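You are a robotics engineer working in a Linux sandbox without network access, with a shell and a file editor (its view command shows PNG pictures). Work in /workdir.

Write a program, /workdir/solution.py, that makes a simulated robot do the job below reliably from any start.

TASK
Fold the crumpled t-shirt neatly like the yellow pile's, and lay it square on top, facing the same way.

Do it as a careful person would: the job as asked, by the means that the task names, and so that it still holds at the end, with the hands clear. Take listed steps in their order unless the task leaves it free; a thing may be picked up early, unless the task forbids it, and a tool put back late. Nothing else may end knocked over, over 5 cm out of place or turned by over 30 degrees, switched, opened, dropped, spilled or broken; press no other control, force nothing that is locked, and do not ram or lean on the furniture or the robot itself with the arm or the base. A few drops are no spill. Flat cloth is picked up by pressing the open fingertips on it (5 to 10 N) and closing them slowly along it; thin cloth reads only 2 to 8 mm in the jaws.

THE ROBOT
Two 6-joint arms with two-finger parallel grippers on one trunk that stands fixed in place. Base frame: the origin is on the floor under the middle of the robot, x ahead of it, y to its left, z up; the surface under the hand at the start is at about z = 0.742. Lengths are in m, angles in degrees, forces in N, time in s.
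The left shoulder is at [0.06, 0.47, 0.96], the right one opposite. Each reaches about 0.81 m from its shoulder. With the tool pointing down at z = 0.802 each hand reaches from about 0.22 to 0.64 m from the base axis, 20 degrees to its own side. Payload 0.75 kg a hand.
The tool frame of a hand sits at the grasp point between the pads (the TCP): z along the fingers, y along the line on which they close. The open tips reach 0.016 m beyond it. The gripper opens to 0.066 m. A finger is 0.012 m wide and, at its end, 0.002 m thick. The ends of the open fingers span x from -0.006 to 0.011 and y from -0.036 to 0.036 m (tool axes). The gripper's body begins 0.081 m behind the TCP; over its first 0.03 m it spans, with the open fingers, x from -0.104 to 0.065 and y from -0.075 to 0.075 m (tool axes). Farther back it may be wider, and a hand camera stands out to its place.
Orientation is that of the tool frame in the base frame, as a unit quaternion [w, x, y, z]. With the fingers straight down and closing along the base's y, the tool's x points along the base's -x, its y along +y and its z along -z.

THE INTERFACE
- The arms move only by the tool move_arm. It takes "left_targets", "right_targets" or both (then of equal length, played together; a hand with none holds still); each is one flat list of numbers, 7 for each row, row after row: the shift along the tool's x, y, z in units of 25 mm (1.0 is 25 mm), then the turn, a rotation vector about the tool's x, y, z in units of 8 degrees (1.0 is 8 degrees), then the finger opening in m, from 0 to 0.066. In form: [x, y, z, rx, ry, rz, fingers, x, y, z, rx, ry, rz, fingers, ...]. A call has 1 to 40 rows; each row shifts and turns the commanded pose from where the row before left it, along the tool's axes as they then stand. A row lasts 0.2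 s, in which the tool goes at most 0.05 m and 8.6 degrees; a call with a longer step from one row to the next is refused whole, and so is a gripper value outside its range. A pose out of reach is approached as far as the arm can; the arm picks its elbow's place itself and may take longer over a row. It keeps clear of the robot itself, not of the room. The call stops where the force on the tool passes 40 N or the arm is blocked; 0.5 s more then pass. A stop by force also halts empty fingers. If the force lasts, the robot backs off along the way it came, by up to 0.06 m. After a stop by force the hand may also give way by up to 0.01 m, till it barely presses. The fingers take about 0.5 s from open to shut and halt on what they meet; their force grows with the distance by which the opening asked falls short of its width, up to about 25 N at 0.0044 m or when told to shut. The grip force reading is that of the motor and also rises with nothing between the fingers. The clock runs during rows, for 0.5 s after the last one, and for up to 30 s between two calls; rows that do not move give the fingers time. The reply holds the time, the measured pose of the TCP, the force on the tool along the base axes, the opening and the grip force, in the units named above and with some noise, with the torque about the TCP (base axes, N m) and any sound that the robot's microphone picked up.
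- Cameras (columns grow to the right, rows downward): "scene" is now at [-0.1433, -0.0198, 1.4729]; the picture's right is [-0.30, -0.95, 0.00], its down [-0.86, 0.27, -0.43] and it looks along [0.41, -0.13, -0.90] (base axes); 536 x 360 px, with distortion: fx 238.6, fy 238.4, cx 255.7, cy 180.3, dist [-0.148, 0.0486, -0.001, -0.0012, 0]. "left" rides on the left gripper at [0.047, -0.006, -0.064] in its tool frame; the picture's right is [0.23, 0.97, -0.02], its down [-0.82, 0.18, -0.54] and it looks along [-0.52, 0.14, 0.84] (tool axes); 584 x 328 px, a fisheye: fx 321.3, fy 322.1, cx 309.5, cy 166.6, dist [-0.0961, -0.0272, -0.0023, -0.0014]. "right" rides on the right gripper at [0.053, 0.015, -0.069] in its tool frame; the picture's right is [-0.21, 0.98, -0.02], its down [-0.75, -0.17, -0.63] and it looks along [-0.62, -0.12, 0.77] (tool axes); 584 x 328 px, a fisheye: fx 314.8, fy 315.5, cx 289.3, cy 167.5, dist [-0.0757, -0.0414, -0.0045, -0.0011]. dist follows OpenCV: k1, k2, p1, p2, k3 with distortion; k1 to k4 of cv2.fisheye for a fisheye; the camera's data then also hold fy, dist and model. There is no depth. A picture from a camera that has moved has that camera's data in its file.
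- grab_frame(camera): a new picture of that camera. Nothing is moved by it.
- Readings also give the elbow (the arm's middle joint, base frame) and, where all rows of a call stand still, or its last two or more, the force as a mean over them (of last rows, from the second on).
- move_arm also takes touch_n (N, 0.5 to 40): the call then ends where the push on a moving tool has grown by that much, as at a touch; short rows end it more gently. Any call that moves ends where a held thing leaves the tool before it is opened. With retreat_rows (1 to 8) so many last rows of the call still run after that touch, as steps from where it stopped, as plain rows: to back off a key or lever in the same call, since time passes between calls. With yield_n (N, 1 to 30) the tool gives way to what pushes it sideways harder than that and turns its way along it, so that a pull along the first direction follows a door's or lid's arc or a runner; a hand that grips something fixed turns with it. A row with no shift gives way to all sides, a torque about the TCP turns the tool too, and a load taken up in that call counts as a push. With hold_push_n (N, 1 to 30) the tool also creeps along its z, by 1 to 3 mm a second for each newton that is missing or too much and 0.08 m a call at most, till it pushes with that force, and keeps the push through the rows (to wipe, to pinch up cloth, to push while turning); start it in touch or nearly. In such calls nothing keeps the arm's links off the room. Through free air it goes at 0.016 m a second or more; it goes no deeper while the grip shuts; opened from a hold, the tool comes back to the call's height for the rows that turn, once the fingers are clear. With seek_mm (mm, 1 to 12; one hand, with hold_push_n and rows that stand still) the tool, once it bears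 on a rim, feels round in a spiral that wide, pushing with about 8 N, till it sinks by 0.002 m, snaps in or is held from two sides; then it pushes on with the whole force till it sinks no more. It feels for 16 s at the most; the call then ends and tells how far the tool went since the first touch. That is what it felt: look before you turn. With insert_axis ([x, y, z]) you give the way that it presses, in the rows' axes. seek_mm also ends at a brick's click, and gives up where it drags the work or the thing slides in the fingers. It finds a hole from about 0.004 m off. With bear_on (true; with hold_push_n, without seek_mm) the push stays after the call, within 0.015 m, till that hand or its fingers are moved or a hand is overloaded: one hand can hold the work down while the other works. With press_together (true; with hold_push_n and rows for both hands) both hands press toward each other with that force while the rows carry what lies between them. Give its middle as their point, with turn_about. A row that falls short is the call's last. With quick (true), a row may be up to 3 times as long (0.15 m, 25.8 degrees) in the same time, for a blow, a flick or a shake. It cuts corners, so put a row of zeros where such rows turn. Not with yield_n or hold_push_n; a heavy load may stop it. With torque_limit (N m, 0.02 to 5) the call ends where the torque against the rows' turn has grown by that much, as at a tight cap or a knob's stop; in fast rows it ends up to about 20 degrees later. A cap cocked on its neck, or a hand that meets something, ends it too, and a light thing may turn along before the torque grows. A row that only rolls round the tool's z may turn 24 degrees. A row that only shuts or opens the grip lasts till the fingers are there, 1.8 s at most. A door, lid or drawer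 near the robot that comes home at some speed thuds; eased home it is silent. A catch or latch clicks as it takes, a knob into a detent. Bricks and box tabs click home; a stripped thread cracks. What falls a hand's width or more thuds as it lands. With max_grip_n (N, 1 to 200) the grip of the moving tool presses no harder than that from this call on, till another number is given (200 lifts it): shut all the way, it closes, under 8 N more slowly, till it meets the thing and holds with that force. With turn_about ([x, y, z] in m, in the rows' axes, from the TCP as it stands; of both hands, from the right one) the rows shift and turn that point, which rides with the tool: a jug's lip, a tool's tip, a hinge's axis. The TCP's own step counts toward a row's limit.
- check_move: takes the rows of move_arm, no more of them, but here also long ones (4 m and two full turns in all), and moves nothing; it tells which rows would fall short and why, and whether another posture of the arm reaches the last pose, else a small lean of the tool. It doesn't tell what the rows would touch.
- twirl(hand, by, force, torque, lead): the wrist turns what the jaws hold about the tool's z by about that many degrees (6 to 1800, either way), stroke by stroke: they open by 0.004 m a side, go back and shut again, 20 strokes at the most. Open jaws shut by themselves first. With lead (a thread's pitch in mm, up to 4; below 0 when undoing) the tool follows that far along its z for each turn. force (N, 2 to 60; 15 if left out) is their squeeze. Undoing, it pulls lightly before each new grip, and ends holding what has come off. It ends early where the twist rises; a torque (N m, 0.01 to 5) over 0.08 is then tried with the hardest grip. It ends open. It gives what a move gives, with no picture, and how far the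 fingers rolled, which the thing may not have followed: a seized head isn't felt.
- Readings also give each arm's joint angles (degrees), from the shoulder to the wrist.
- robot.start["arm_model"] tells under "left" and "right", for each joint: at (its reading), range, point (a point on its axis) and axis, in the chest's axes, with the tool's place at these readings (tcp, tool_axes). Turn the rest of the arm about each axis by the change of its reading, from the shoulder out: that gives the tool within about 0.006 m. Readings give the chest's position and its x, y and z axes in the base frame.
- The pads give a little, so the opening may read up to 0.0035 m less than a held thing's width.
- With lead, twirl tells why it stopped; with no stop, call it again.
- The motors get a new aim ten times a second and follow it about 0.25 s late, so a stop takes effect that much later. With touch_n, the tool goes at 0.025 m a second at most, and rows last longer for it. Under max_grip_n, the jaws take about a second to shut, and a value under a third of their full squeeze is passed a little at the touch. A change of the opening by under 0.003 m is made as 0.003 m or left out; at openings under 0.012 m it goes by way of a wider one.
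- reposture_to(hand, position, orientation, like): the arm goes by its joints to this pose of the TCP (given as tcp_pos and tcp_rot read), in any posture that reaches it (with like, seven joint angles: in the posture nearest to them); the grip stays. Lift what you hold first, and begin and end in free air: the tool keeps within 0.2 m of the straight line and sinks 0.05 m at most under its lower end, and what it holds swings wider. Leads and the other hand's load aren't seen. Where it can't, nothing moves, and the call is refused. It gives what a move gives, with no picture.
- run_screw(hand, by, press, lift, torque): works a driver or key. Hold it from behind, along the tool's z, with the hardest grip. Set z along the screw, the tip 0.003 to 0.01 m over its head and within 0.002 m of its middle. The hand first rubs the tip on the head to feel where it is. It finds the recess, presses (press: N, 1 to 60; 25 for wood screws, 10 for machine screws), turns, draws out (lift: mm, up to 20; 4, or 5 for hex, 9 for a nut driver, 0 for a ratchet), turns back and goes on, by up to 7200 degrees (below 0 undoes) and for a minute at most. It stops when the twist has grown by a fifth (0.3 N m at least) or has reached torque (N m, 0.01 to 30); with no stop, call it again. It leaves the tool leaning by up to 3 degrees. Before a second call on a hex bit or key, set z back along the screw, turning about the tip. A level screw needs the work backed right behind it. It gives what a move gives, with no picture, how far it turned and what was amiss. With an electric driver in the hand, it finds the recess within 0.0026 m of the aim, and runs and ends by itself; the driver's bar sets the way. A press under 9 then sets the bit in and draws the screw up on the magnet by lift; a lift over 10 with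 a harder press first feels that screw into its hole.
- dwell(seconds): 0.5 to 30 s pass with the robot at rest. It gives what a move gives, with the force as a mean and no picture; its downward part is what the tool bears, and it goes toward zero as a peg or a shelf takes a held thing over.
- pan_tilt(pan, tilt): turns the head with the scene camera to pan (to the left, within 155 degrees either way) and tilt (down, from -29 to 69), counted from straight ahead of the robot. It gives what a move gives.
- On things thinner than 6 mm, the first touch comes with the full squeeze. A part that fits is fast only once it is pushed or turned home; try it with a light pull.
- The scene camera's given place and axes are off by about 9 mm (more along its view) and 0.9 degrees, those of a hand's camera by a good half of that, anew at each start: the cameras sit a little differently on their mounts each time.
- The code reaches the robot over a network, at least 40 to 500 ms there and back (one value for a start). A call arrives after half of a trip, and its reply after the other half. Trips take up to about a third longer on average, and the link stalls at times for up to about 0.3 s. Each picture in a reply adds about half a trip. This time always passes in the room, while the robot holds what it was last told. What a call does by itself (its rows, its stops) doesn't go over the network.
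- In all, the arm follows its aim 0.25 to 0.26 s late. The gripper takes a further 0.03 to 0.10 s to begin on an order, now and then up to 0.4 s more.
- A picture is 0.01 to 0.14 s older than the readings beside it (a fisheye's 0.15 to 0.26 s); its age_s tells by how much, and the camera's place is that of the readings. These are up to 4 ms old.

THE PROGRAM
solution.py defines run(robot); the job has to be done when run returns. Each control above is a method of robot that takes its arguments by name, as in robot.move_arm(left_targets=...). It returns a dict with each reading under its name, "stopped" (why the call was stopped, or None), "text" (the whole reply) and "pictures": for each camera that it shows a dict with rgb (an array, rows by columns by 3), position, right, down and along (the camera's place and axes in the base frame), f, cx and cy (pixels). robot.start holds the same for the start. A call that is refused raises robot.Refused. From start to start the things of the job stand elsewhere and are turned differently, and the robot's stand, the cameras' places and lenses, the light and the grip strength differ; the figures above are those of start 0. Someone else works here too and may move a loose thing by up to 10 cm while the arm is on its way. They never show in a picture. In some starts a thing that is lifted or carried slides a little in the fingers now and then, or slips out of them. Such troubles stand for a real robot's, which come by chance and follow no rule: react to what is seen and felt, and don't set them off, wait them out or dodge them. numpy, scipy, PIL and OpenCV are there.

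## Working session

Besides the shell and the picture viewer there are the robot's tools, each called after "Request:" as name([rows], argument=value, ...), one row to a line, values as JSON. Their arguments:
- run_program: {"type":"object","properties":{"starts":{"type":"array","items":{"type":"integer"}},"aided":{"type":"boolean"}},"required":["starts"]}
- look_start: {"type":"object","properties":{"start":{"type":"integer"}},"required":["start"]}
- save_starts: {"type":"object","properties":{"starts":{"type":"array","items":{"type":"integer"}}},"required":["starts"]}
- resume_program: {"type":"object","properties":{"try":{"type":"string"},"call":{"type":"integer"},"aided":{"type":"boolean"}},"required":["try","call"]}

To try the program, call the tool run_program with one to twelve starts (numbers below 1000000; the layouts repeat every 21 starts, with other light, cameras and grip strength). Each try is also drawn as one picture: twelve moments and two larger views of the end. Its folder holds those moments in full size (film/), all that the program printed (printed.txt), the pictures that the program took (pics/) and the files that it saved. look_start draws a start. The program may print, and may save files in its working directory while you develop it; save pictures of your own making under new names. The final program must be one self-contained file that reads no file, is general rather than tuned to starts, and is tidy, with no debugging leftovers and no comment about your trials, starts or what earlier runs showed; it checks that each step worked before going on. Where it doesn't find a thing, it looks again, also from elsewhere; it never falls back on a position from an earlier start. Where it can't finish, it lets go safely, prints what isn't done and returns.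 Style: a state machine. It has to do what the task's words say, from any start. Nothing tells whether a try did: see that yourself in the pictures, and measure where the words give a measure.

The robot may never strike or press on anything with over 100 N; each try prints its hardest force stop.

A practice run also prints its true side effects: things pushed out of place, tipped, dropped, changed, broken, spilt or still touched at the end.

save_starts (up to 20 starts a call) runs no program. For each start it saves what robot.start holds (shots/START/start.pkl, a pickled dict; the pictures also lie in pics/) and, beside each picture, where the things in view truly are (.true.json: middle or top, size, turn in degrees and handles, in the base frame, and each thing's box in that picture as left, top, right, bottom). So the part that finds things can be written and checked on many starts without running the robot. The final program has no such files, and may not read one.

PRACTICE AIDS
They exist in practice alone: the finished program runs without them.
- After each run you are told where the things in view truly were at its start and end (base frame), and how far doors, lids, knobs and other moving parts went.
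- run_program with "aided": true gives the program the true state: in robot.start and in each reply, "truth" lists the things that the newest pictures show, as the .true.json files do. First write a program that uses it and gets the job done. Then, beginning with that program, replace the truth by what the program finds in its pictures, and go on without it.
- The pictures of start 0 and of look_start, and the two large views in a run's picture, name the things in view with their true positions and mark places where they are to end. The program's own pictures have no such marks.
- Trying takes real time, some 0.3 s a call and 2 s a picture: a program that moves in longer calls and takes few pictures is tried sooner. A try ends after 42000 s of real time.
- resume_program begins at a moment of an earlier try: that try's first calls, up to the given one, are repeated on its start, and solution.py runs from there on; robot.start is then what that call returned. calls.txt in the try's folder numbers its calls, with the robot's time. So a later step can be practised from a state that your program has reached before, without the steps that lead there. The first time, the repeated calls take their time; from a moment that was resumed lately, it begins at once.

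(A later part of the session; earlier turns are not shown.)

View /workdir/m1.png

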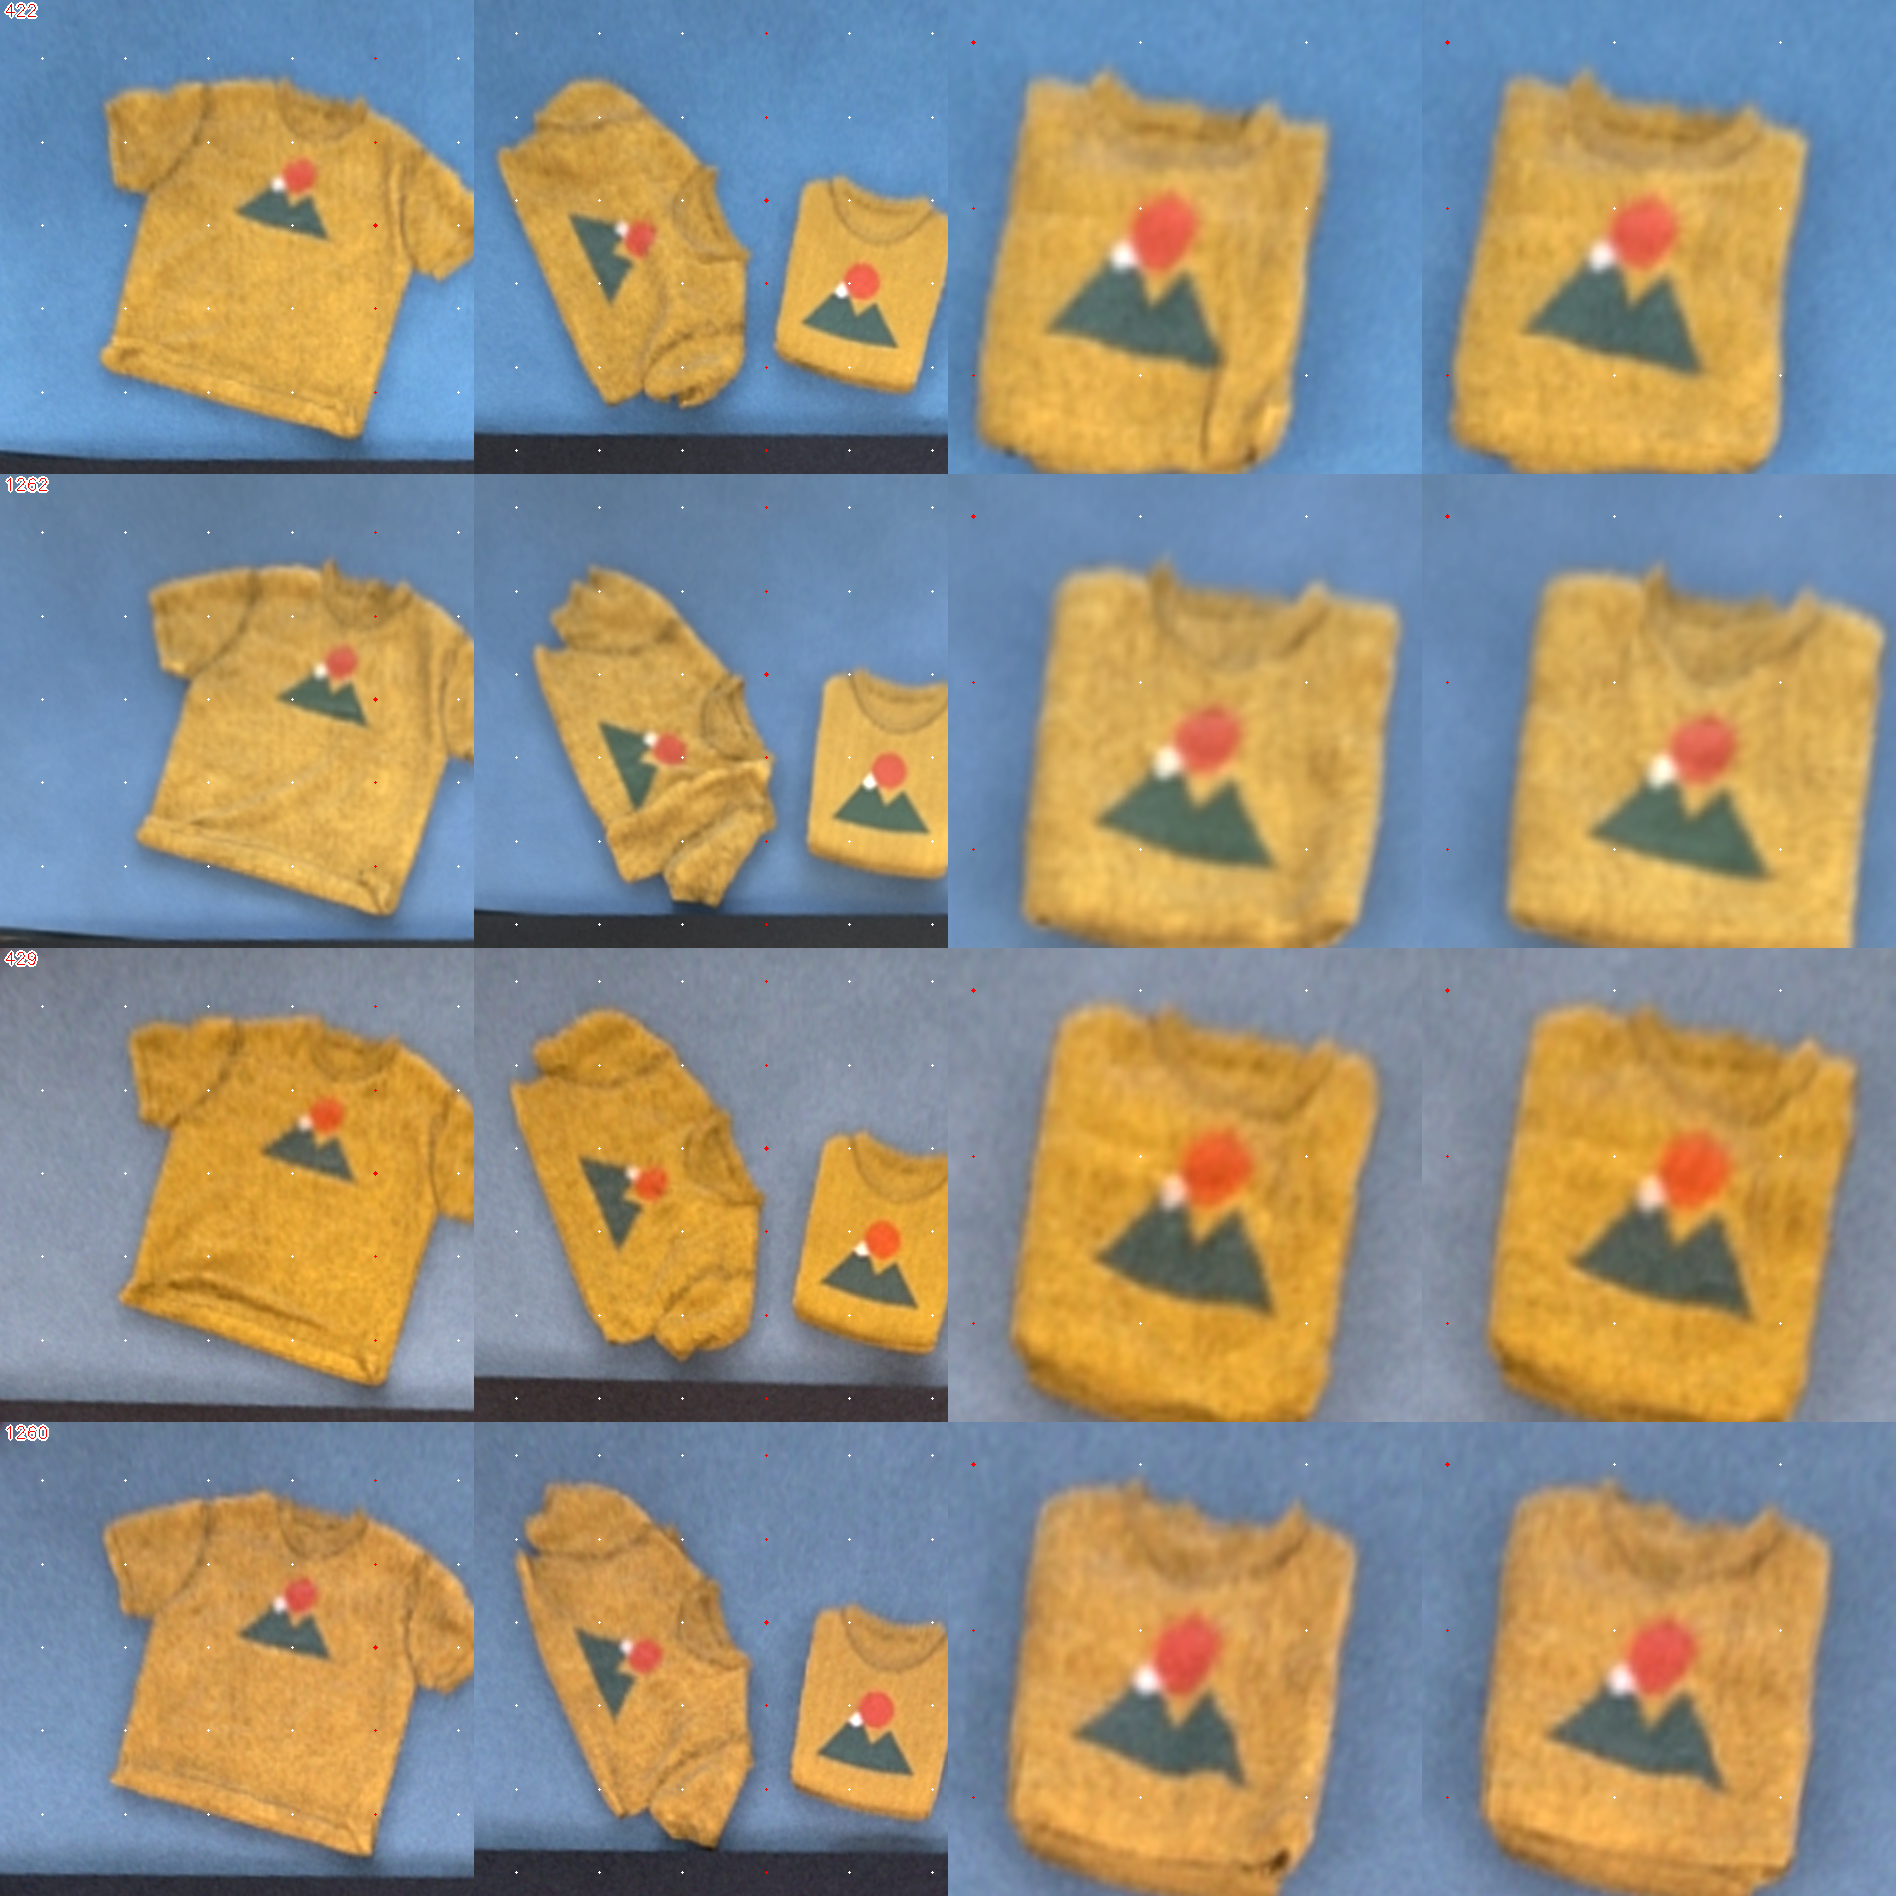

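```bash
cd /workdir && wc -l src/*.py && cat src/50_job.py
```

```text
   79 src/00_head.py
  185 src/10_arms.py
   72 src/20_camera.py
  277 src/30_cloth.py
   52 src/35_push.py
  250 src/40_bench.py
  359 src/50_job.py
 1274 total
# ---------------------------------------------------------------- the job

# Ways of laying down cloth that hangs from both hands: (distance ahead of where the hands end, height).
DRAPE = [(0.361, 0.34), (0.285, 0.294), (0.171, 0.23), (0.076, 0.129), (0.0, 0.013)]
ZIGZAG = ([(0.20, 0.36, 0.0, 8), (-0.025, 0.39)],
          [(-0.01, 0.345), (0.08, 0.265, 0.0, 4), (0.226, 0.205, 0.024, 10)],
          [(0.156, 0.174, 0.011, 6), (0.104, 0.124, 0.003), (0.048, 0.077), (0.0, 0.07)])
DOUBLE_OVER = [(0.23, 0.265), (0.22, 0.225), (0.14, 0.14), (0.05, 0.06), (0.0, 0.022)]
LONG_DRAPE = [(0.425, 0.46), (0.42, 0.39), (0.23, 0.26), (0.11, 0.14), (0.025, 0.03), (0.0, 0.014)]

# Where the halved shirt is pinched, from its panel's right corner at the waist (toward the collar, to its left).
CREASE = {LEFT: np.array([0.018, -0.001]), RIGHT: np.array([0.146, 0.011])}
CREASE_PITCH, CREASE_OPENING = {LEFT: 0, RIGHT: -26}, 0.052
BOTH_HALVES = 0.0046                            # the least thickness of a pinch that holds them
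GATHERED = np.array([0.0, 0.008])               # how much farther in a second pinch is set
SPREAD = {LEFT: np.array([0.003, 0.02]), RIGHT: np.array([0.003, 0.016])}   # of the cloth beyond the pinches as they open

OPENING_PLACE = Frame((0.355, 0.16), -20)       # of the corners that the shirt is first spread by
HALVING_PLACE = Frame((0.398, 0.230), -70)      # of the halved shirt's waist
WORK_PLACE = Frame((0.378, -0.127), -14)        # of the pile while both hands have to reach it
DROP_PLACE = (0.40, 0.17)                       # of a shirt that has to be begun afresh
STAND_CLEARANCE = 0.205                         # nearer than this x, the grown pile could touch the robot's stand
OUT, BACK = "out", "back"                       # the ways of the pile, to its work place and home

HEAD_POSES = [(-5, 50), (-12, 55), (3, 46)]
FREE_YAW = {LEFT: -40.0, RIGHT: 45.0}
MOST_SWING = 75         # with the line between the hands turned farther, the arms would meet
MOST_STEPS, MOST_SURVEYS, MOST_PUSHES, MOST_FOLDS = 130, 7, 12, 3


class Job:
    """The state machine: each state is a method that does one step and returns the next state."""

    def __init__(self, robot):
        self.bench = Bench(robot)
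        self.visits = collections.Counter()
        self.stretched = False  # whether the shirt has just been laid out between opposite corners
        self.spreads = 0        # how often in a row it has been laid out flat
        self.halved = False     # whether it has been folded in half
        self.takes = 0          # how often its crease has been pinched since, each time gathering more cloth
        self.ridged = False     # whether it lies on the pile as the fingers left it
        self.folds = 0          # how often it has been laid on the pile
        self.grips = None       # where the next step takes the cloth
        self.crease = None      # where that is on the halved shirt, from its middle
        self.home = None        # where the pile belongs
        self.pile_away = False
        self.pushes = collections.Counter()     # how often in a row it has been pushed the same way

    def run(self):
        state = self.survey
        while state:
            self.visits[state.__name__] += 1
            try:
                if self.visits.total() > MOST_STEPS:
                    raise Failure("it took too many steps")
                state = state()
            except Setback as setback:
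                print(f"{state.__name__}: {setback}")
                state = self.survey if isinstance(setback, Lost) else self.recover
            except Failure as failure:
                state = self.give_up(failure)

    @property
    def free_y(self):
        """The table is free to the left of this line."""
        return float(np.clip(self.home.corners[:, 1].max(), -0.17, -0.10))

    def recover(self):
        self.bench.set_down()
        return self.assess if self.bench.cam and self.home else self.survey

    def give_up(self, reason):
        """Lets go, puts the pile back if it can, and tells what isn't done."""
        bench = self.bench
        with contextlib.suppress(Setback, Failure):
            bench.set_down()
            bench.look()
            while self.pile_away and bench.find_pile():
                self.return_pile()
        with contextlib.suppress(Setback):
            bench.let_go()
            bench.park(WARY)
        if not bench.load:
            print(f"Not done: the shirt does not lie folded on the pile ({reason}).")
        if self.pile_away:
            print(f"Not done: the pile is not back in its place ({reason}).")

    # Looking

    def survey(self):
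        """Turns the head to a new place, calibrates its camera and finds the pile."""
        bench = self.bench
        if self.visits["survey"] > MOST_SURVEYS:
            raise Failure("the shirt and the pile were not found")
        bench.set_down()
        pan, tilt = HEAD_POSES[(self.visits["survey"] - 1) % len(HEAD_POSES)]
        bench.calibrate(pan, tilt)
        if self.home:
            return self.assess
        bench.look()
        if not bench.find_pile():
            raise Lost("the pile is not in view")
        return self.feel_table

    def feel_table(self):
        """Feels how high the table is, at a bare place."""
        bench = self.bench
        shirt = bench.beside_pile()
        if shirt is None:
            raise Lost("the loose shirt is not in view")
        bare = np.array([(0.40, 0.36), (0.30, 0.40), (0.52, 0.38), (0.36, 0.05)])
        bench.table_z = bench.touch(LEFT, bare[np.maximum(shirt.depth(bare), -0.08).argmin()], 0.025, -0.025)
        bench.find_pile()
        self.home = bench.pile
        return self.assess

    def assess(self):
        """Looks at what the last step has left and chooses the next one."""
        bench, last_pile = self.bench, self.bench.pile
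        bench.look()
        pile_shows = bench.find_pile()
        shirt = bench.beside_pile(0.013 if self.halved else 0.006)
        if bench.load and pile_shows:
            return self.return_pile
        if shirt is None and self.visits["fold_onto_pile"] and (not bench.load or self.visits["survey"] > 2):
            bench.pile = last_pile
            return self.inspect
        if shirt is None:
            raise Lost("the loose shirt is not in view")
        state = pile_shows and self.halved and self.plan_side_folds(shirt)
        if not state and (self.pile_away or not pile_shows) and bench.pile.gap(shirt.outline).min() < 0.04:
            return self.clear_pile
        if not pile_shows:
            raise Lost("the pile is not in view")
        if not self.pile_away and not bench.pile.within(self.home, 0.025, 12):
            self.home = bench.pile
        if state:
            return state
        self.halved = False
        return self.return_pile if self.pile_away else self.plan_half_fold(shirt) or self.plan_unfolding(shirt)

    # Unfolding

    def plan_pair(self, shirt, left, right):
        """Chooses a grip for each hand at these places or close by. Tells whether both can be taken."""
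        swing, self.grips = across(left, right).facing, {}
        if abs(swing) > MOST_SWING:
            return False
        for hand, place in zip(HANDS, (left, right)):
            grips = (self.bench.grip(hand, xy, FREE_YAW[hand] + swing) for xy in shirt.places_near(place))
            self.grips[hand] = next((grip for grip in grips if grip is not None), None)
        return all(grip is not None for grip in self.grips.values()) and apart(*self.grips.values()) > 0.15

    def plan_unfolding(self, shirt):
        """Takes the hem or the cuffs if both hands can reach them, else one hand draws the shirt out."""
        bench, hem = self.bench, shirt.hem()
        stretched, self.stretched = self.stretched, False
        untried = [xy for xy in shirt.corners() if all(apart(xy, place) > 0.07 for place in bench.let_go_at)]
        pairs, state = [], self.spread_by_corners
        if hem and self.spreads < 4:
            # Taken by a far hem the shirt turns over, by a near one it keeps its face.
            pairs, state = [hem[::-1]] if shirt.flat and not shirt.sun else [hem[::-1], hem], self.spread_by_hem
        elif stretched and untried and not shirt.heaped:
            # Between a cuff and the opposite end of the hem the other cuff shows, nearer to the second of them.
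            other = max(untried, key=lambda xy: sum(apart(xy, place) for place in bench.let_go_at))
            cuff = shirt.corner_near(max(bench.let_go_at, key=lambda place: apart(place, other)))
            pairs = [(cuff, other), (other, cuff)]
        elif shirt.heaped and self.visits["spread_by_corners"] < 3 and not self.visits["spread_by_hem"]:
            pairs = [shirt.side_corners()]
        if any(self.plan_pair(shirt, *pair) for pair in pairs):
            return state
        places = ([shirt.right_cuff(hem)] if hem else []) + untried + [shirt.centre]
        for hand, state in ((LEFT, self.draw_out), (RIGHT, self.fetch)):
            for xy in itertools.chain.from_iterable(map(shirt.places_near, places)):
                self.grips = {hand: bench.grip(hand, xy)}
                if self.grips[hand] is not None:
                    return state
        raise Failure("the shirt lies out of reach")

    def lay_out(self, end, span, way, opening=0.04):
        self.bench.pinch(self.grips)
        self.bench.lay(end, span, way)
        self.bench.let_go(opening)
        return self.assess

    def spread_by_corners(self):
        """Lifts the shirt by a corner on each side, draws the two apart and lays it down."""
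        return self.lay_out(OPENING_PLACE, 0.41, DRAPE)

    def spread_by_hem(self):
        """Hangs the shirt from both ends of its hem and lays it out flat, with the collar ahead."""
        self.spreads += 1
        return self.lay_out(Frame((0.295, self.free_y + 0.31), -15), 0.268, LONG_DRAPE)

    def fetch(self):
        """Lifts the shirt with one hand and sets it down on the free part of the table."""
        bench, (hand,) = self.bench, self.grips
        self.halved = False
        bench.pinch(self.grips)
        lifted, yaw = changed(bench.arms.goal[hand], z=bench.table_z + 0.36), bearing(hand, DROP_PLACE)
        bench.carry({hand: [lifted, bench.over(DROP_PLACE, 0.42, yaw), bench.over(DROP_PLACE, 0.08, yaw)]})
        bench.let_go()
        return self.assess

    def draw_out(self):
        """Hangs the shirt from one corner and trails it along the table, so that the opposite corner lies farthest."""
        bench = self.bench
        self.spreads = 0
        bench.pinch(self.grips)
        lifted = changed(bench.arms.goal[LEFT], z=bench.table_z + 0.1)
        bench.carry({LEFT: [lifted, bench.over((0.44, self.free_y + 0.06), 0.52, -55)]}, speed=0.22)
        bench.carry({LEFT: [bench.over((0.44, self.free_y + 0.55), 0.04, -55)]}, speed=0.22)
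        return self.stretch

    def stretch(self):
        """Takes the trailing corner as well and lays the shirt out between the two."""
        bench = self.bench
        bench.look()
        held, shirt = bench.arms.tip(LEFT)[:2], bench.beside_pile()
        grip = shirt and bench.grip(RIGHT, shirt.far_end(held), FREE_YAW[RIGHT])
        if grip is None or apart(grip, held) < 0.2:
            raise Setback("the trailing corner can't be taken")
        self.grips = {RIGHT: grip}
        self.lay_out(OPENING_PLACE, apart(grip, held), DRAPE)
        self.stretched = True
        return self.assess

    # Folding

    def plan_half_fold(self, shirt):
        waist = shirt.waist(0.97 * self.bench.pile.size[0])
        if waist is None:
            return None
        pleated, hem = np.ptp(shirt.sun.local(shirt.outline)[:, 1]) < 0.95 * SLEEVE_SPAN, shirt.hem()
        if pleated and self.spreads < 2 and hem and self.plan_pair(shirt, *hem):
            return self.spread_by_hem
        facing = across(*waist).facing
        yaws = {LEFT: facing - 90, RIGHT: facing + 90}
        self.grips = {hand: self.bench.grip(hand, xy, yaws[hand], opening=BROAD_PINCH) for hand, xy in zip(HANDS, waist)}
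        if abs(facing) < 50 and all(grip is not None and abs(grip[3] - yaws[hand]) < 32 for hand, grip in self.grips.items()):
            return self.fold_in_half

    def fold_in_half(self):
        """Lifts the shirt by its waist and lays it down with the collar's half on top."""
        self.lay_out(HALVING_PLACE, apart(*self.grips.values()) + 0.008, DOUBLE_OVER, opening=0.03)
        self.halved, self.spreads, self.takes = True, 0, 0
        return self.assess

    def plan_side_folds(self, shirt):
        pile = self.bench.pile
        panel = shirt.halved(pile.size[1])
        if panel is None:
            return None
        self.crease = {hand: CREASE[hand] + min(self.takes, 1) * GATHERED - panel.size / 2 for hand in HANDS}
        self.grips = {hand: self.bench.grip(hand, panel.place(self.crease[hand]), panel.facing, CREASE_PITCH[hand], CREASE_OPENING)
                      for hand in HANDS}
        if all(grip is not None and abs(grip[3] - panel.facing) < 32 for grip in self.grips.values()):
            return self.take_crease if self.pile_arrived(OUT) else self.bring_pile

    def take_crease(self):
        """Pinches the halved shirt at both ends of its right crease. The third time, a thin pinch has to do."""
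        bench = self.bench
        self.takes += 1
        bench.pinch(self.grips)
        if bench.arms.thickness(RIGHT) < BOTH_HALVES and self.takes < 3:
            bench.misses[RIGHT] += 1
            raise Setback("a pinch took the upper half only")
        return self.fold_onto_pile

    def fold_onto_pile(self):
        """Lifts the shirt by that crease, so that its right side falls behind it, and lays it on the pile over its left side."""
        bench = self.bench
        self.halved, self.ridged = False, True
        end = across(*(bench.pile.place(self.crease[hand] + SPREAD[hand]) for hand in HANDS))
        bench.lay(end, apart(*self.grips.values()) + 0.008, *ZIGZAG, right_pitch=-8)
        bench.let_go(0.03)
        self.folds += 1
        return self.inspect

    def smooth(self):
        """Flattens the ridge that the pinches have left, by opening the fingers on it at three places."""
        bench, pile, path = self.bench, self.bench.pile, []
        for ahead in (0.27, -0.06, -0.38):
            low = bench.over(pile.place(pile.size * [ahead, -0.35]), PILE_HEIGHT + 0.016, pile.facing, 0, 0.013)
            opened = changed(low, xy=low[:2] + 0.006 * direction(pile.facing - 90), opening=0.035)
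            path += [changed(low, z=low[2] + 0.055), low, low, low, opened, opened, changed(opened, z=low[2] + 0.055)]
        bench.go({RIGHT: [changed(path[0], z=bench.table_z + 0.15)]}, **BRISK)
        bench.go({RIGHT: path}, leeway=0.02)
        return self.inspect

    def inspect(self):
        """Checks that the shirt lies square on the pile, before the pile goes back and after."""
        bench = self.bench
        bench.look()
        top, pile = bench.on_pile(), bench.pile
        disorder = bench.disorder(top)
        neat = disorder < 1
        if not neat and (self.folds < MOST_FOLDS or disorder == np.inf):
            print("inspect: the shirt does not lie square on the pile")
            return self.clear_pile
        room_to_spread = -pile.local(top.outline)[:, 1].min() < (pile.size[1] + LEEWAY) / 2
        ridged, self.ridged = self.ridged, False
        if ridged and room_to_spread:
            return self.smooth
        if self.pile_away:
            mark = top.mark() or pile
            bench.load = Frame(mark.local(pile.centre), pile.facing - mark.facing)
            return self.return_pile
        print("The shirt lies folded on the pile." if neat else "Not done: the shirt lies on the pile, but not square.")
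        return None

    def clear_pile(self):
        """Chooses where to take the shirt off the pile, or away from it."""
        bench, pile = self.bench, self.bench.pile
        bench.load = None
        shirt = bench.beside_pile()
        beside = [(xy, 0.0) for xy in sorted(shirt.corners() if shirt else [], key=pile.gap)[::-1] if pile.gap(xy) > 0.04]
        on_top = pile.place(0.05 * direction(120 * (self.visits["clear_pile"] - 1)))
        for (xy, height), hand in itertools.product(beside + [(on_top, PILE_HEIGHT + 0.006)], (RIGHT, LEFT)):
            grip = bench.grip(hand, xy, opening=CREASE_OPENING)
            if grip is not None:
                self.grips = {hand: changed(grip, z=grip[2] + height)}
                return self.fetch
        raise Failure("the shirt lies out of reach")

    # Moving the pile

    def pile_goal(self, way):
        facing = np.clip(self.bench.pile.facing, WORK_PLACE.facing - 3, WORK_PLACE.facing + 3)
        clearance = np.clip(STAND_CLEARANCE - self.home.corners[:, 0].min(), 0, 0.02)
        return Frame(self.home.centre + [clearance, 0], self.home.facing) if way == BACK else Frame(WORK_PLACE.centre, facing)

    def pile_arrived(self, way):
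        """Whether the pile is near enough to its goal; after many pushes, less near will do."""
        slack = np.clip((self.pushes[way] + 1) / 4, 1, 2)
        return self.bench.pile.within(self.pile_goal(way), slack * 0.015, slack * 8)

    def slide_pile(self, way):
        self.pile_away, self.pushes = True, collections.Counter({way: self.pushes[way] + 1})
        if self.pushes[way] > MOST_PUSHES:
            raise Failure("the pile doesn't go where it is pushed")
        self.bench.push_pile(next_push(self.bench.pile, self.pile_goal(way), WORK_PLACE.centre[1]))

    def bring_pile(self):
        """Slides the pile to where both hands reach it."""
        self.slide_pile(OUT)
        return self.assess if self.pile_arrived(OUT) else self.bring_pile

    def return_pile(self):
        """Slides the pile back to its place."""
        if not self.pile_arrived(BACK):
            self.slide_pile(BACK)
            return self.return_pile
        self.pile_away = False
        return self.inspect if self.bench.load else self.assess


def run(robot):
    Job(robot).run()
```

```bash
cd /workdir && cat src/00_head.py
```

```text
"""Spread out a crumpled t-shirt, fold it and lay it square on the pile of folded ones."""
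import collections
import contextlib
import itertools

import cv2
import numpy as np
from scipy import ndimage
from scipy.optimize import least_squares
from scipy.spatial.transform import Rotation

LEFT, RIGHT = HANDS = ("left", "right")
SIDE = {LEFT: 1, RIGHT: -1}
UP = np.array([0.0, 0.0, 1.0])


class Setback(Exception):
    """A step did not work: the job goes on from a fresh look at the table."""


class Lost(Setback):
    """Something is not seen: the job goes on with a look from elsewhere."""


class Failure(Exception):
    """The job can't be finished."""


def unit(v):
    return np.asarray(v, float) / (np.linalg.norm(v) + 1e-12)


def apart(a, b):
    """The distance of two places as seen from above."""
    return float(np.linalg.norm(np.subtract(a[:2], b[:2])))


def heading(v):
    return float(np.degrees(np.arctan2(v[1], v[0])))


def direction(angle):
    return np.array([np.cos(np.radians(angle)), np.sin(np.radians(angle))])


def turn2(angle):
    c, s = direction(angle)
    return np.array([[c, -s], [s, c]])


def wrap(angle, period=360.0):
    return (angle + period / 2) % period - period / 2


def at(xy, z):
    return np.array([xy[0], xy[1], z], float)


class Frame:
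    """A place on the table with a heading. Its own coordinates are: ahead, to the left."""

    def __init__(self, centre, facing):
        self.centre, self.facing = np.asarray(centre, float), float(facing)

    def place(self, points):
        return self.centre + np.asarray(points) @ turn2(self.facing).T

    def local(self, points):
        return (np.asarray(points) - self.centre) @ turn2(self.facing)

    def within(self, other, distance, angle):
        return apart(self.centre, other.centre) < distance and abs(wrap(self.facing - other.facing)) < angle


def across(left, right):
    """The frame between two places that has the first one to its left."""
    return Frame((left[:2] + right[:2]) / 2, wrap(heading(left - right) - 90))
```

```bash
cd /workdir && cat src/40_bench.py
```

```text
# ---------------------------------------------------------------- looking, touching, pinching

ROUGH_TABLE_Z, PILE_HEIGHT, FOLDED_HEIGHT = 0.742, 0.04, 0.028
PARKED = {LEFT: waypoint((0.27, 0.52), 1.04, 0, 0, WIDE), RIGHT: waypoint((0.27, -0.60), 1.06, 0, 0, WIDE)}
SIGHTING_PLACES = [{LEFT: (0.30, 0.38), RIGHT: (0.32, -0.48)}, {LEFT: (0.55, 0.33), RIGHT: (0.30, -0.22)},
                   {LEFT: (0.42, 0.30), RIGHT: (0.35, -0.03)}, {LEFT: (0.45, 0.10), RIGHT: (0.52, -0.25)},
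                   {LEFT: (0.29, 0.10), RIGHT: (0.58, -0.48)}]
LEEWAY = 0.025          # between the edges of the folded shirt and those of the pile
NARROW_PINCH, BROAD_PINCH = 0.035, 0.046    # the first takes a corner alone, the second is surer
PINCH_PRESS = 6
PINCH_ROLLS = (0, -5, 5, 0, -9, 9)      # a tilted hand touches with one fingertip only: each miss tries the next
BRISK, WARY = {"speed": 0.4, "quick": True}, {"speed": 0.12}


class Bench:
    """The robot at the table: what it has measured there and its basic handling of cloth."""

    def __init__(self, robot):
        self.robot, self.arms = robot, Arms(robot)
        self.cam = self.pile = None
        self.table_z = ROUGH_TABLE_Z
        self.misses = collections.Counter()
        self.let_go_at = []     # where the hands last opened
        self.skew = 0.0         # how far the right hand's fingertips are turned from where they are read
        self.load = None        # with the shirt on the pile: the pile's frame as seen from that shirt's mark

    def picture(self):
        picture = self.robot.grab_frame(camera="scene")["pictures"]["scene"]
        return {**(self.cam or picture), "rgb": picture["rgb"]}

    def over(self, xy, height, yaw, pitch=0.0, opening=SHUT, roll=0.0):
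        return waypoint(xy, self.table_z + height, yaw, pitch, opening, roll)

    def grip(self, hand, xy, yaw=None, pitch=0.0, opening=NARROW_PINCH):
        """The open fingertips set on the table at a place, or None if the hand can't do that."""
        if STAND_EDGE - 0.02 < xy[0] < STAND_EDGE:
            xy = (STAND_EDGE, xy[1])
        pose = stance(hand, at(xy, self.table_z), yaw, pitch)
        return pose and self.over(xy, 0, *pose, opening)

    def go(self, paths, leeway=0.0, **options):
        """Follows the paths; leeway is how far short of their ends the arms' reach may leave the hands."""
        arms = self.arms
        if not arms.move(paths, **options):
            short = max(np.linalg.norm(arms.tip(hand) - path[-1][:3]) for hand, path in paths.items())
            if arms.reading["stopped"] or short > leeway:
                raise Setback(f"a move fell short ({arms.reading['stopped'] or 'out of reach'})")

    def carry(self, paths, speed=0.15):
        self.go(paths, leeway=0.07, speed=speed, smooth=True)
        if not all(self.arms.holds(hand) for hand in paths):
            raise Setback("the cloth slipped out of the fingers")

    def park(self, pace=BRISK):
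        """Takes the open hands out of the camera's way."""
        arms, goal = self.arms, self.arms.goal
        paths = {hand: [changed(goal[hand], z=max(goal[hand][2], self.table_z + 0.14)), changed(PARKED[hand], opening=goal[hand][5])]
                 for hand in HANDS if goal[hand][5] != SHUT and np.linalg.norm(goal[hand][:3] - PARKED[hand][:3]) > 0.01}
        if paths and not arms.move(paths, **pace):
            for hand, path in paths.items():
                if arms.tip(hand)[2] < self.table_z + 0.1:
                    raise Setback("a hand did not rise")
                arms.reposture(hand, path[-1])

    def look(self):
        self.park()
        self.cam = self.picture()

    def find_pile(self):
        """Finds the pile in the last picture, near where it should be. Tells whether it shows."""
        if self.load:
            top = self.on_pile()
            mark = top and top.mark()
            if not mark:
                return self.disorder(top) < 1
            piles = [Box(mark.place(self.load.centre), mark.facing + self.load.facing, self.pile.size)]
        else:
            piles = find_piles(TopView(self.cam, self.table_z + PILE_HEIGHT))
        if self.pile:
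            piles = [pile for pile in piles if pile.within(self.pile, 0.25, 60)]
            piles.sort(key=lambda pile: apart(pile.centre, self.pile.centre))
        self.pile = piles[0] if piles else self.pile
        return bool(piles)

    def beside_pile(self, thickness=0.006):
        """The shirt that the last picture shows beside the pile, or None."""
        view = TopView(self.cam, self.table_z + thickness)
        pieces = view.cloth(leave_out=grown(self.pile.cover(view, self.table_z, self.table_z + PILE_HEIGHT), 2))
        return Shirt(view, pieces[0]) if pieces and area_of(pieces[0]) > 0.1 * SHIRT_AREA else None

    def on_pile(self):
        """The cloth at the pile's place, as the last picture shows it at the height of a shirt laid on top."""
        view = TopView(self.cam, self.table_z + PILE_HEIGHT + FOLDED_HEIGHT)
        shirts = [Shirt(view, piece) for piece in view.cloth()]
        return max(shirts, key=lambda shirt: shirt.depth(self.pile.centre)[0], default=None)

    def disorder(self, top):
        """How far the shirt on the pile overhangs, lies off its middle or is turned, as a share of what is allowed."""
        if top is None or not (top.sun or self.load) or self.beside_pile():
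            return np.inf
        pile, mark = self.pile, top.mark() or self.pile
        overhang = -depth_map(pile.cover(top.view, self.table_z, self.table_z + 1.5 * PILE_HEIGHT))(top.outline).min()
        worst = max(overhang / LEEWAY, np.abs(pile.local(mark.centre)).max() / 0.032, abs(wrap(mark.facing - pile.facing)) / 8)
        # Once the pile has been pushed with the shirt on it, its place is known less well.
        return worst / 1.6 if self.load else worst

    def calibrate(self, pan, tilt):
        """Turns the head and shows the fingertips to its camera at several places to find its true pose."""
        self.cam = None
        self.arms.send(HANDS, self.robot.pan_tilt, pan=pan, tilt=tilt)
        self.arms.offset = {hand: np.zeros(2) for hand in HANDS}
        self.park()
        empty, sightings = self.picture(), []
        for places in SIGHTING_PLACES:
            self.go({hand: [self.over(xy, 0.115, 0, 0, WIDE)] for hand, xy in places.items()})
            cam = self.picture()
            for hand in HANDS:
                pos, rot = self.arms.read_pose(hand)
                shift = find_fingers(cam, empty["rgb"], pos, rot, self.arms.width(hand))
                if shift is not None:
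                    sightings.append((hand, self.arms.tip(hand), project(cam, self.arms.tip(hand)) + shift))
        if min(sum(s[0] == hand for s in sightings) for hand in HANDS) < 3:
            raise Lost("the fingertips were not seen")
        cam, offset, misfit = fit_camera(empty, sightings)
        if misfit > 2:
            raise Lost("the fingertips' sightings don't agree")
        self.cam, self.arms.offset = cam, offset

    def touch(self, hand, xy, highest, lowest):
        """The height of what lies at a place, by two touches that agree."""
        pose = stance(hand, at(xy, self.table_z + lowest))
        if pose is None:
            raise Setback("a place to touch is out of reach")
        self.go({hand: [self.over(xy, highest + 0.06, *pose, 0.03), self.over(xy, highest, *pose, 0.03)]})
        heights = [np.inf]
        for _ in range(8):
            if self.arms.move({hand: [self.over(xy, lowest, *pose, 0.03)]}, touch_n=4):
                break
            heights.append(self.arms.tip(hand)[2])
            if abs(heights[-1] - heights[-2]) < 0.0015:
                return heights[-1]
        raise Setback("nothing was felt where a surface should be")

    def pinch(self, grips):
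        """Takes up the cloth at a waypoint for each hand. A hand that comes up empty tries again."""
        for _ in range(3):
            self.press_and_shut(grips)
            empty = [hand for hand in grips if not self.arms.holds(hand)]
            if not empty:
                return
            self.misses.update(empty)
            grips = {hand: changed(grips[hand], opening=max(grips[hand][5], BROAD_PINCH)) for hand in empty}
        raise Setback("a pinch came up empty")

    def press_and_shut(self, grips):
        """Presses the open fingertips on the cloth, shuts them along it and lifts them a little."""
        arms = self.arms
        grips = {hand: changed(grip, roll=SIDE[hand] * PINCH_ROLLS[self.misses[hand] % len(PINCH_ROLLS)])
                 for hand, grip in grips.items()}

        def above(hand, lift, correction=(0, 0)):
            grip = grips[hand]
            lower_tip = grip[5] / 2 * abs(tool_pose(hand, grip)[1][2, 1])
            return changed(grip, xy=grip[:2] + correction, z=grip[2] + lower_tip + lift)

        self.go({hand: [above(hand, 0.10)] for hand in grips}, **BRISK)
        self.go({hand: [above(hand, 0.03)] for hand in grips})
        lag = {hand: np.clip(above(hand, 0.03)[:3] - arms.tip(hand), -0.02, 0.02) for hand in grips}
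        skid = {hand: 0.003 * direction(bearing(hand, grips[hand])) for hand in grips}
        self.go({hand: [above(hand, 0.003 + lag[hand][2], lag[hand][:2] - skid[hand])] for hand in grips}, speed=0.08)
        still = {hand: arms.goal[hand] for hand in grips}
        shut = {hand: changed(still[hand], opening=SHUT) for hand in grips}
        arms.play([still, still, still, shut, shut, shut], hold_push_n=PINCH_PRESS)
        arms.resume_from_readings(list(grips))
        self.go({hand: [changed(shut[hand], xy=grips[hand], z=arms.goal[hand][2] + 0.04)] for hand in grips}, speed=0.11)

    def pull(self):
        """How hard cloth draws the two hands together."""
        arms = self.arms
        return (arms.force(RIGHT) - arms.force(LEFT)) @ unit(arms.tip(LEFT) - arms.tip(RIGHT)) / 2

    def lay(self, end, span, *legs, right_pitch=0.0):
        """Lifts cloth that both hands hold and lays it down.

        The hands stay a span apart across the frame `end`, or less if the cloth is taut before that.
        Each leg gives distances ahead of that frame with heights, and may give the left hand a lead and a pitch.
        """
        grips = dict(self.arms.goal)
        swing = wrap(end.facing - across(grips[LEFT], grips[RIGHT]).facing)
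        width = min(span, apart(*grips.values()) + 0.04)

        def point(hand, ahead, height, lead=0.0, pitch=0.0):
            place, pitch = ([ahead + lead, width / 2], pitch) if hand == LEFT else ([ahead, -width / 2], right_pitch)
            return self.over(end.place(place), height, grips[hand][3] + swing, pitch)

        self.carry({hand: [point(hand, *legs[0][0])] for hand in HANDS}, speed=0.18)
        while width < span and self.pull() < 7:
            width = min(span, width + 0.04)
            self.carry({hand: [point(hand, *legs[0][0])] for hand in HANDS})
        for leg in legs:
            self.carry({hand: [point(hand, *place) for place in leg] for hand in HANDS})

    def push_pile(self, push):
        """Slides the pile with the flanks of the right hand's open fingers, and learns how askew they are."""
        if push.length > 0.22:
            push = Push(push.box, push.after(0.45))
        middle = push.fingers(0.5)
        half_turns = round((bearing(RIGHT, middle.centre) - middle.facing) / 180)
        skew = self.skew + 2 * np.sin(np.radians(push.toward))
        # An arm that pushes away from its shoulder sags as it goes, and has little room to lean.
        heights, speed = (np.full(9, 0.014), 0.12) if push.toward else (np.linspace(0.009, 0.02, 9), 0.08)

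        def point(share, gap, height):
            fingers = push.fingers(share, gap)
            room = min(apart(fingers.centre, SHOULDER[RIGHT]) - 0.225, fingers.centre[0] - 0.28)
            lean = FINGER_TAPER if push.toward else np.clip(np.degrees(room / (WRIST_TO_TCP + TIP)), 0, FINGER_TAPER)
            return self.over(fingers.centre, height, fingers.facing - skew + 180 * half_turns, lean * (-1) ** half_turns, WIDE)

        self.go({RIGHT: [point(0, 0.028, 0.16)]}, **BRISK)
        self.go({RIGHT: [point(0, 0.028, 0.01)]}, leeway=0.02)
        self.pile = push.end
        self.go({RIGHT: [point(i / 8, 0, height) for i, height in enumerate(heights)]}, leeway=0.05, speed=speed, smooth=True)
        self.go({RIGHT: [point(1, 0.02, heights[-1]), point(1, 0.025, 0.15)]}, leeway=0.02)
        self.look()
        if not self.find_pile():
            raise Setback("the pile was not seen after a push")
        self.skew = np.clip(self.skew + 0.7 * wrap(self.pile.facing - push.end.facing), -9, 9)

    def let_go(self, opening=0.04):
        """Opens the shut hands and draws them back along their fingers."""
        goal = self.arms.goal
        shut = [hand for hand in HANDS if goal[hand][5] == SHUT]
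        if shut:
            self.let_go_at = [goal[hand] for hand in shut]
            self.go({hand: [changed(goal[hand], opening=opening)] for hand in shut}, leeway=0.1)
            clear = {hand: goal[hand][:3] - 0.07 * tool_pose(hand, goal[hand])[1][:, 2] for hand in shut}
            self.go({hand: [changed(goal[hand], xy=clear[hand], z=clear[hand][2])] for hand in shut})

    def set_down(self):
        """Lowers cloth that hangs from the hands onto the free part of the table, lets go and withdraws slowly."""
        goal = self.arms.goal
        high = [hand for hand in HANDS if goal[hand][5] == SHUT and goal[hand][2] > self.table_z + 0.16]
        if any(self.arms.holds(hand) for hand in high):
            middle = np.mean([goal[hand][:2] for hand in high], axis=0)
            shift = np.clip(middle, (0.42, 0.08), (0.48, 0.15)) - middle
            self.arms.move({hand: [changed(goal[hand], xy=goal[hand][:2] + shift, z=self.table_z + 0.08)] for hand in high})
        self.let_go()
        self.park(WARY)
```

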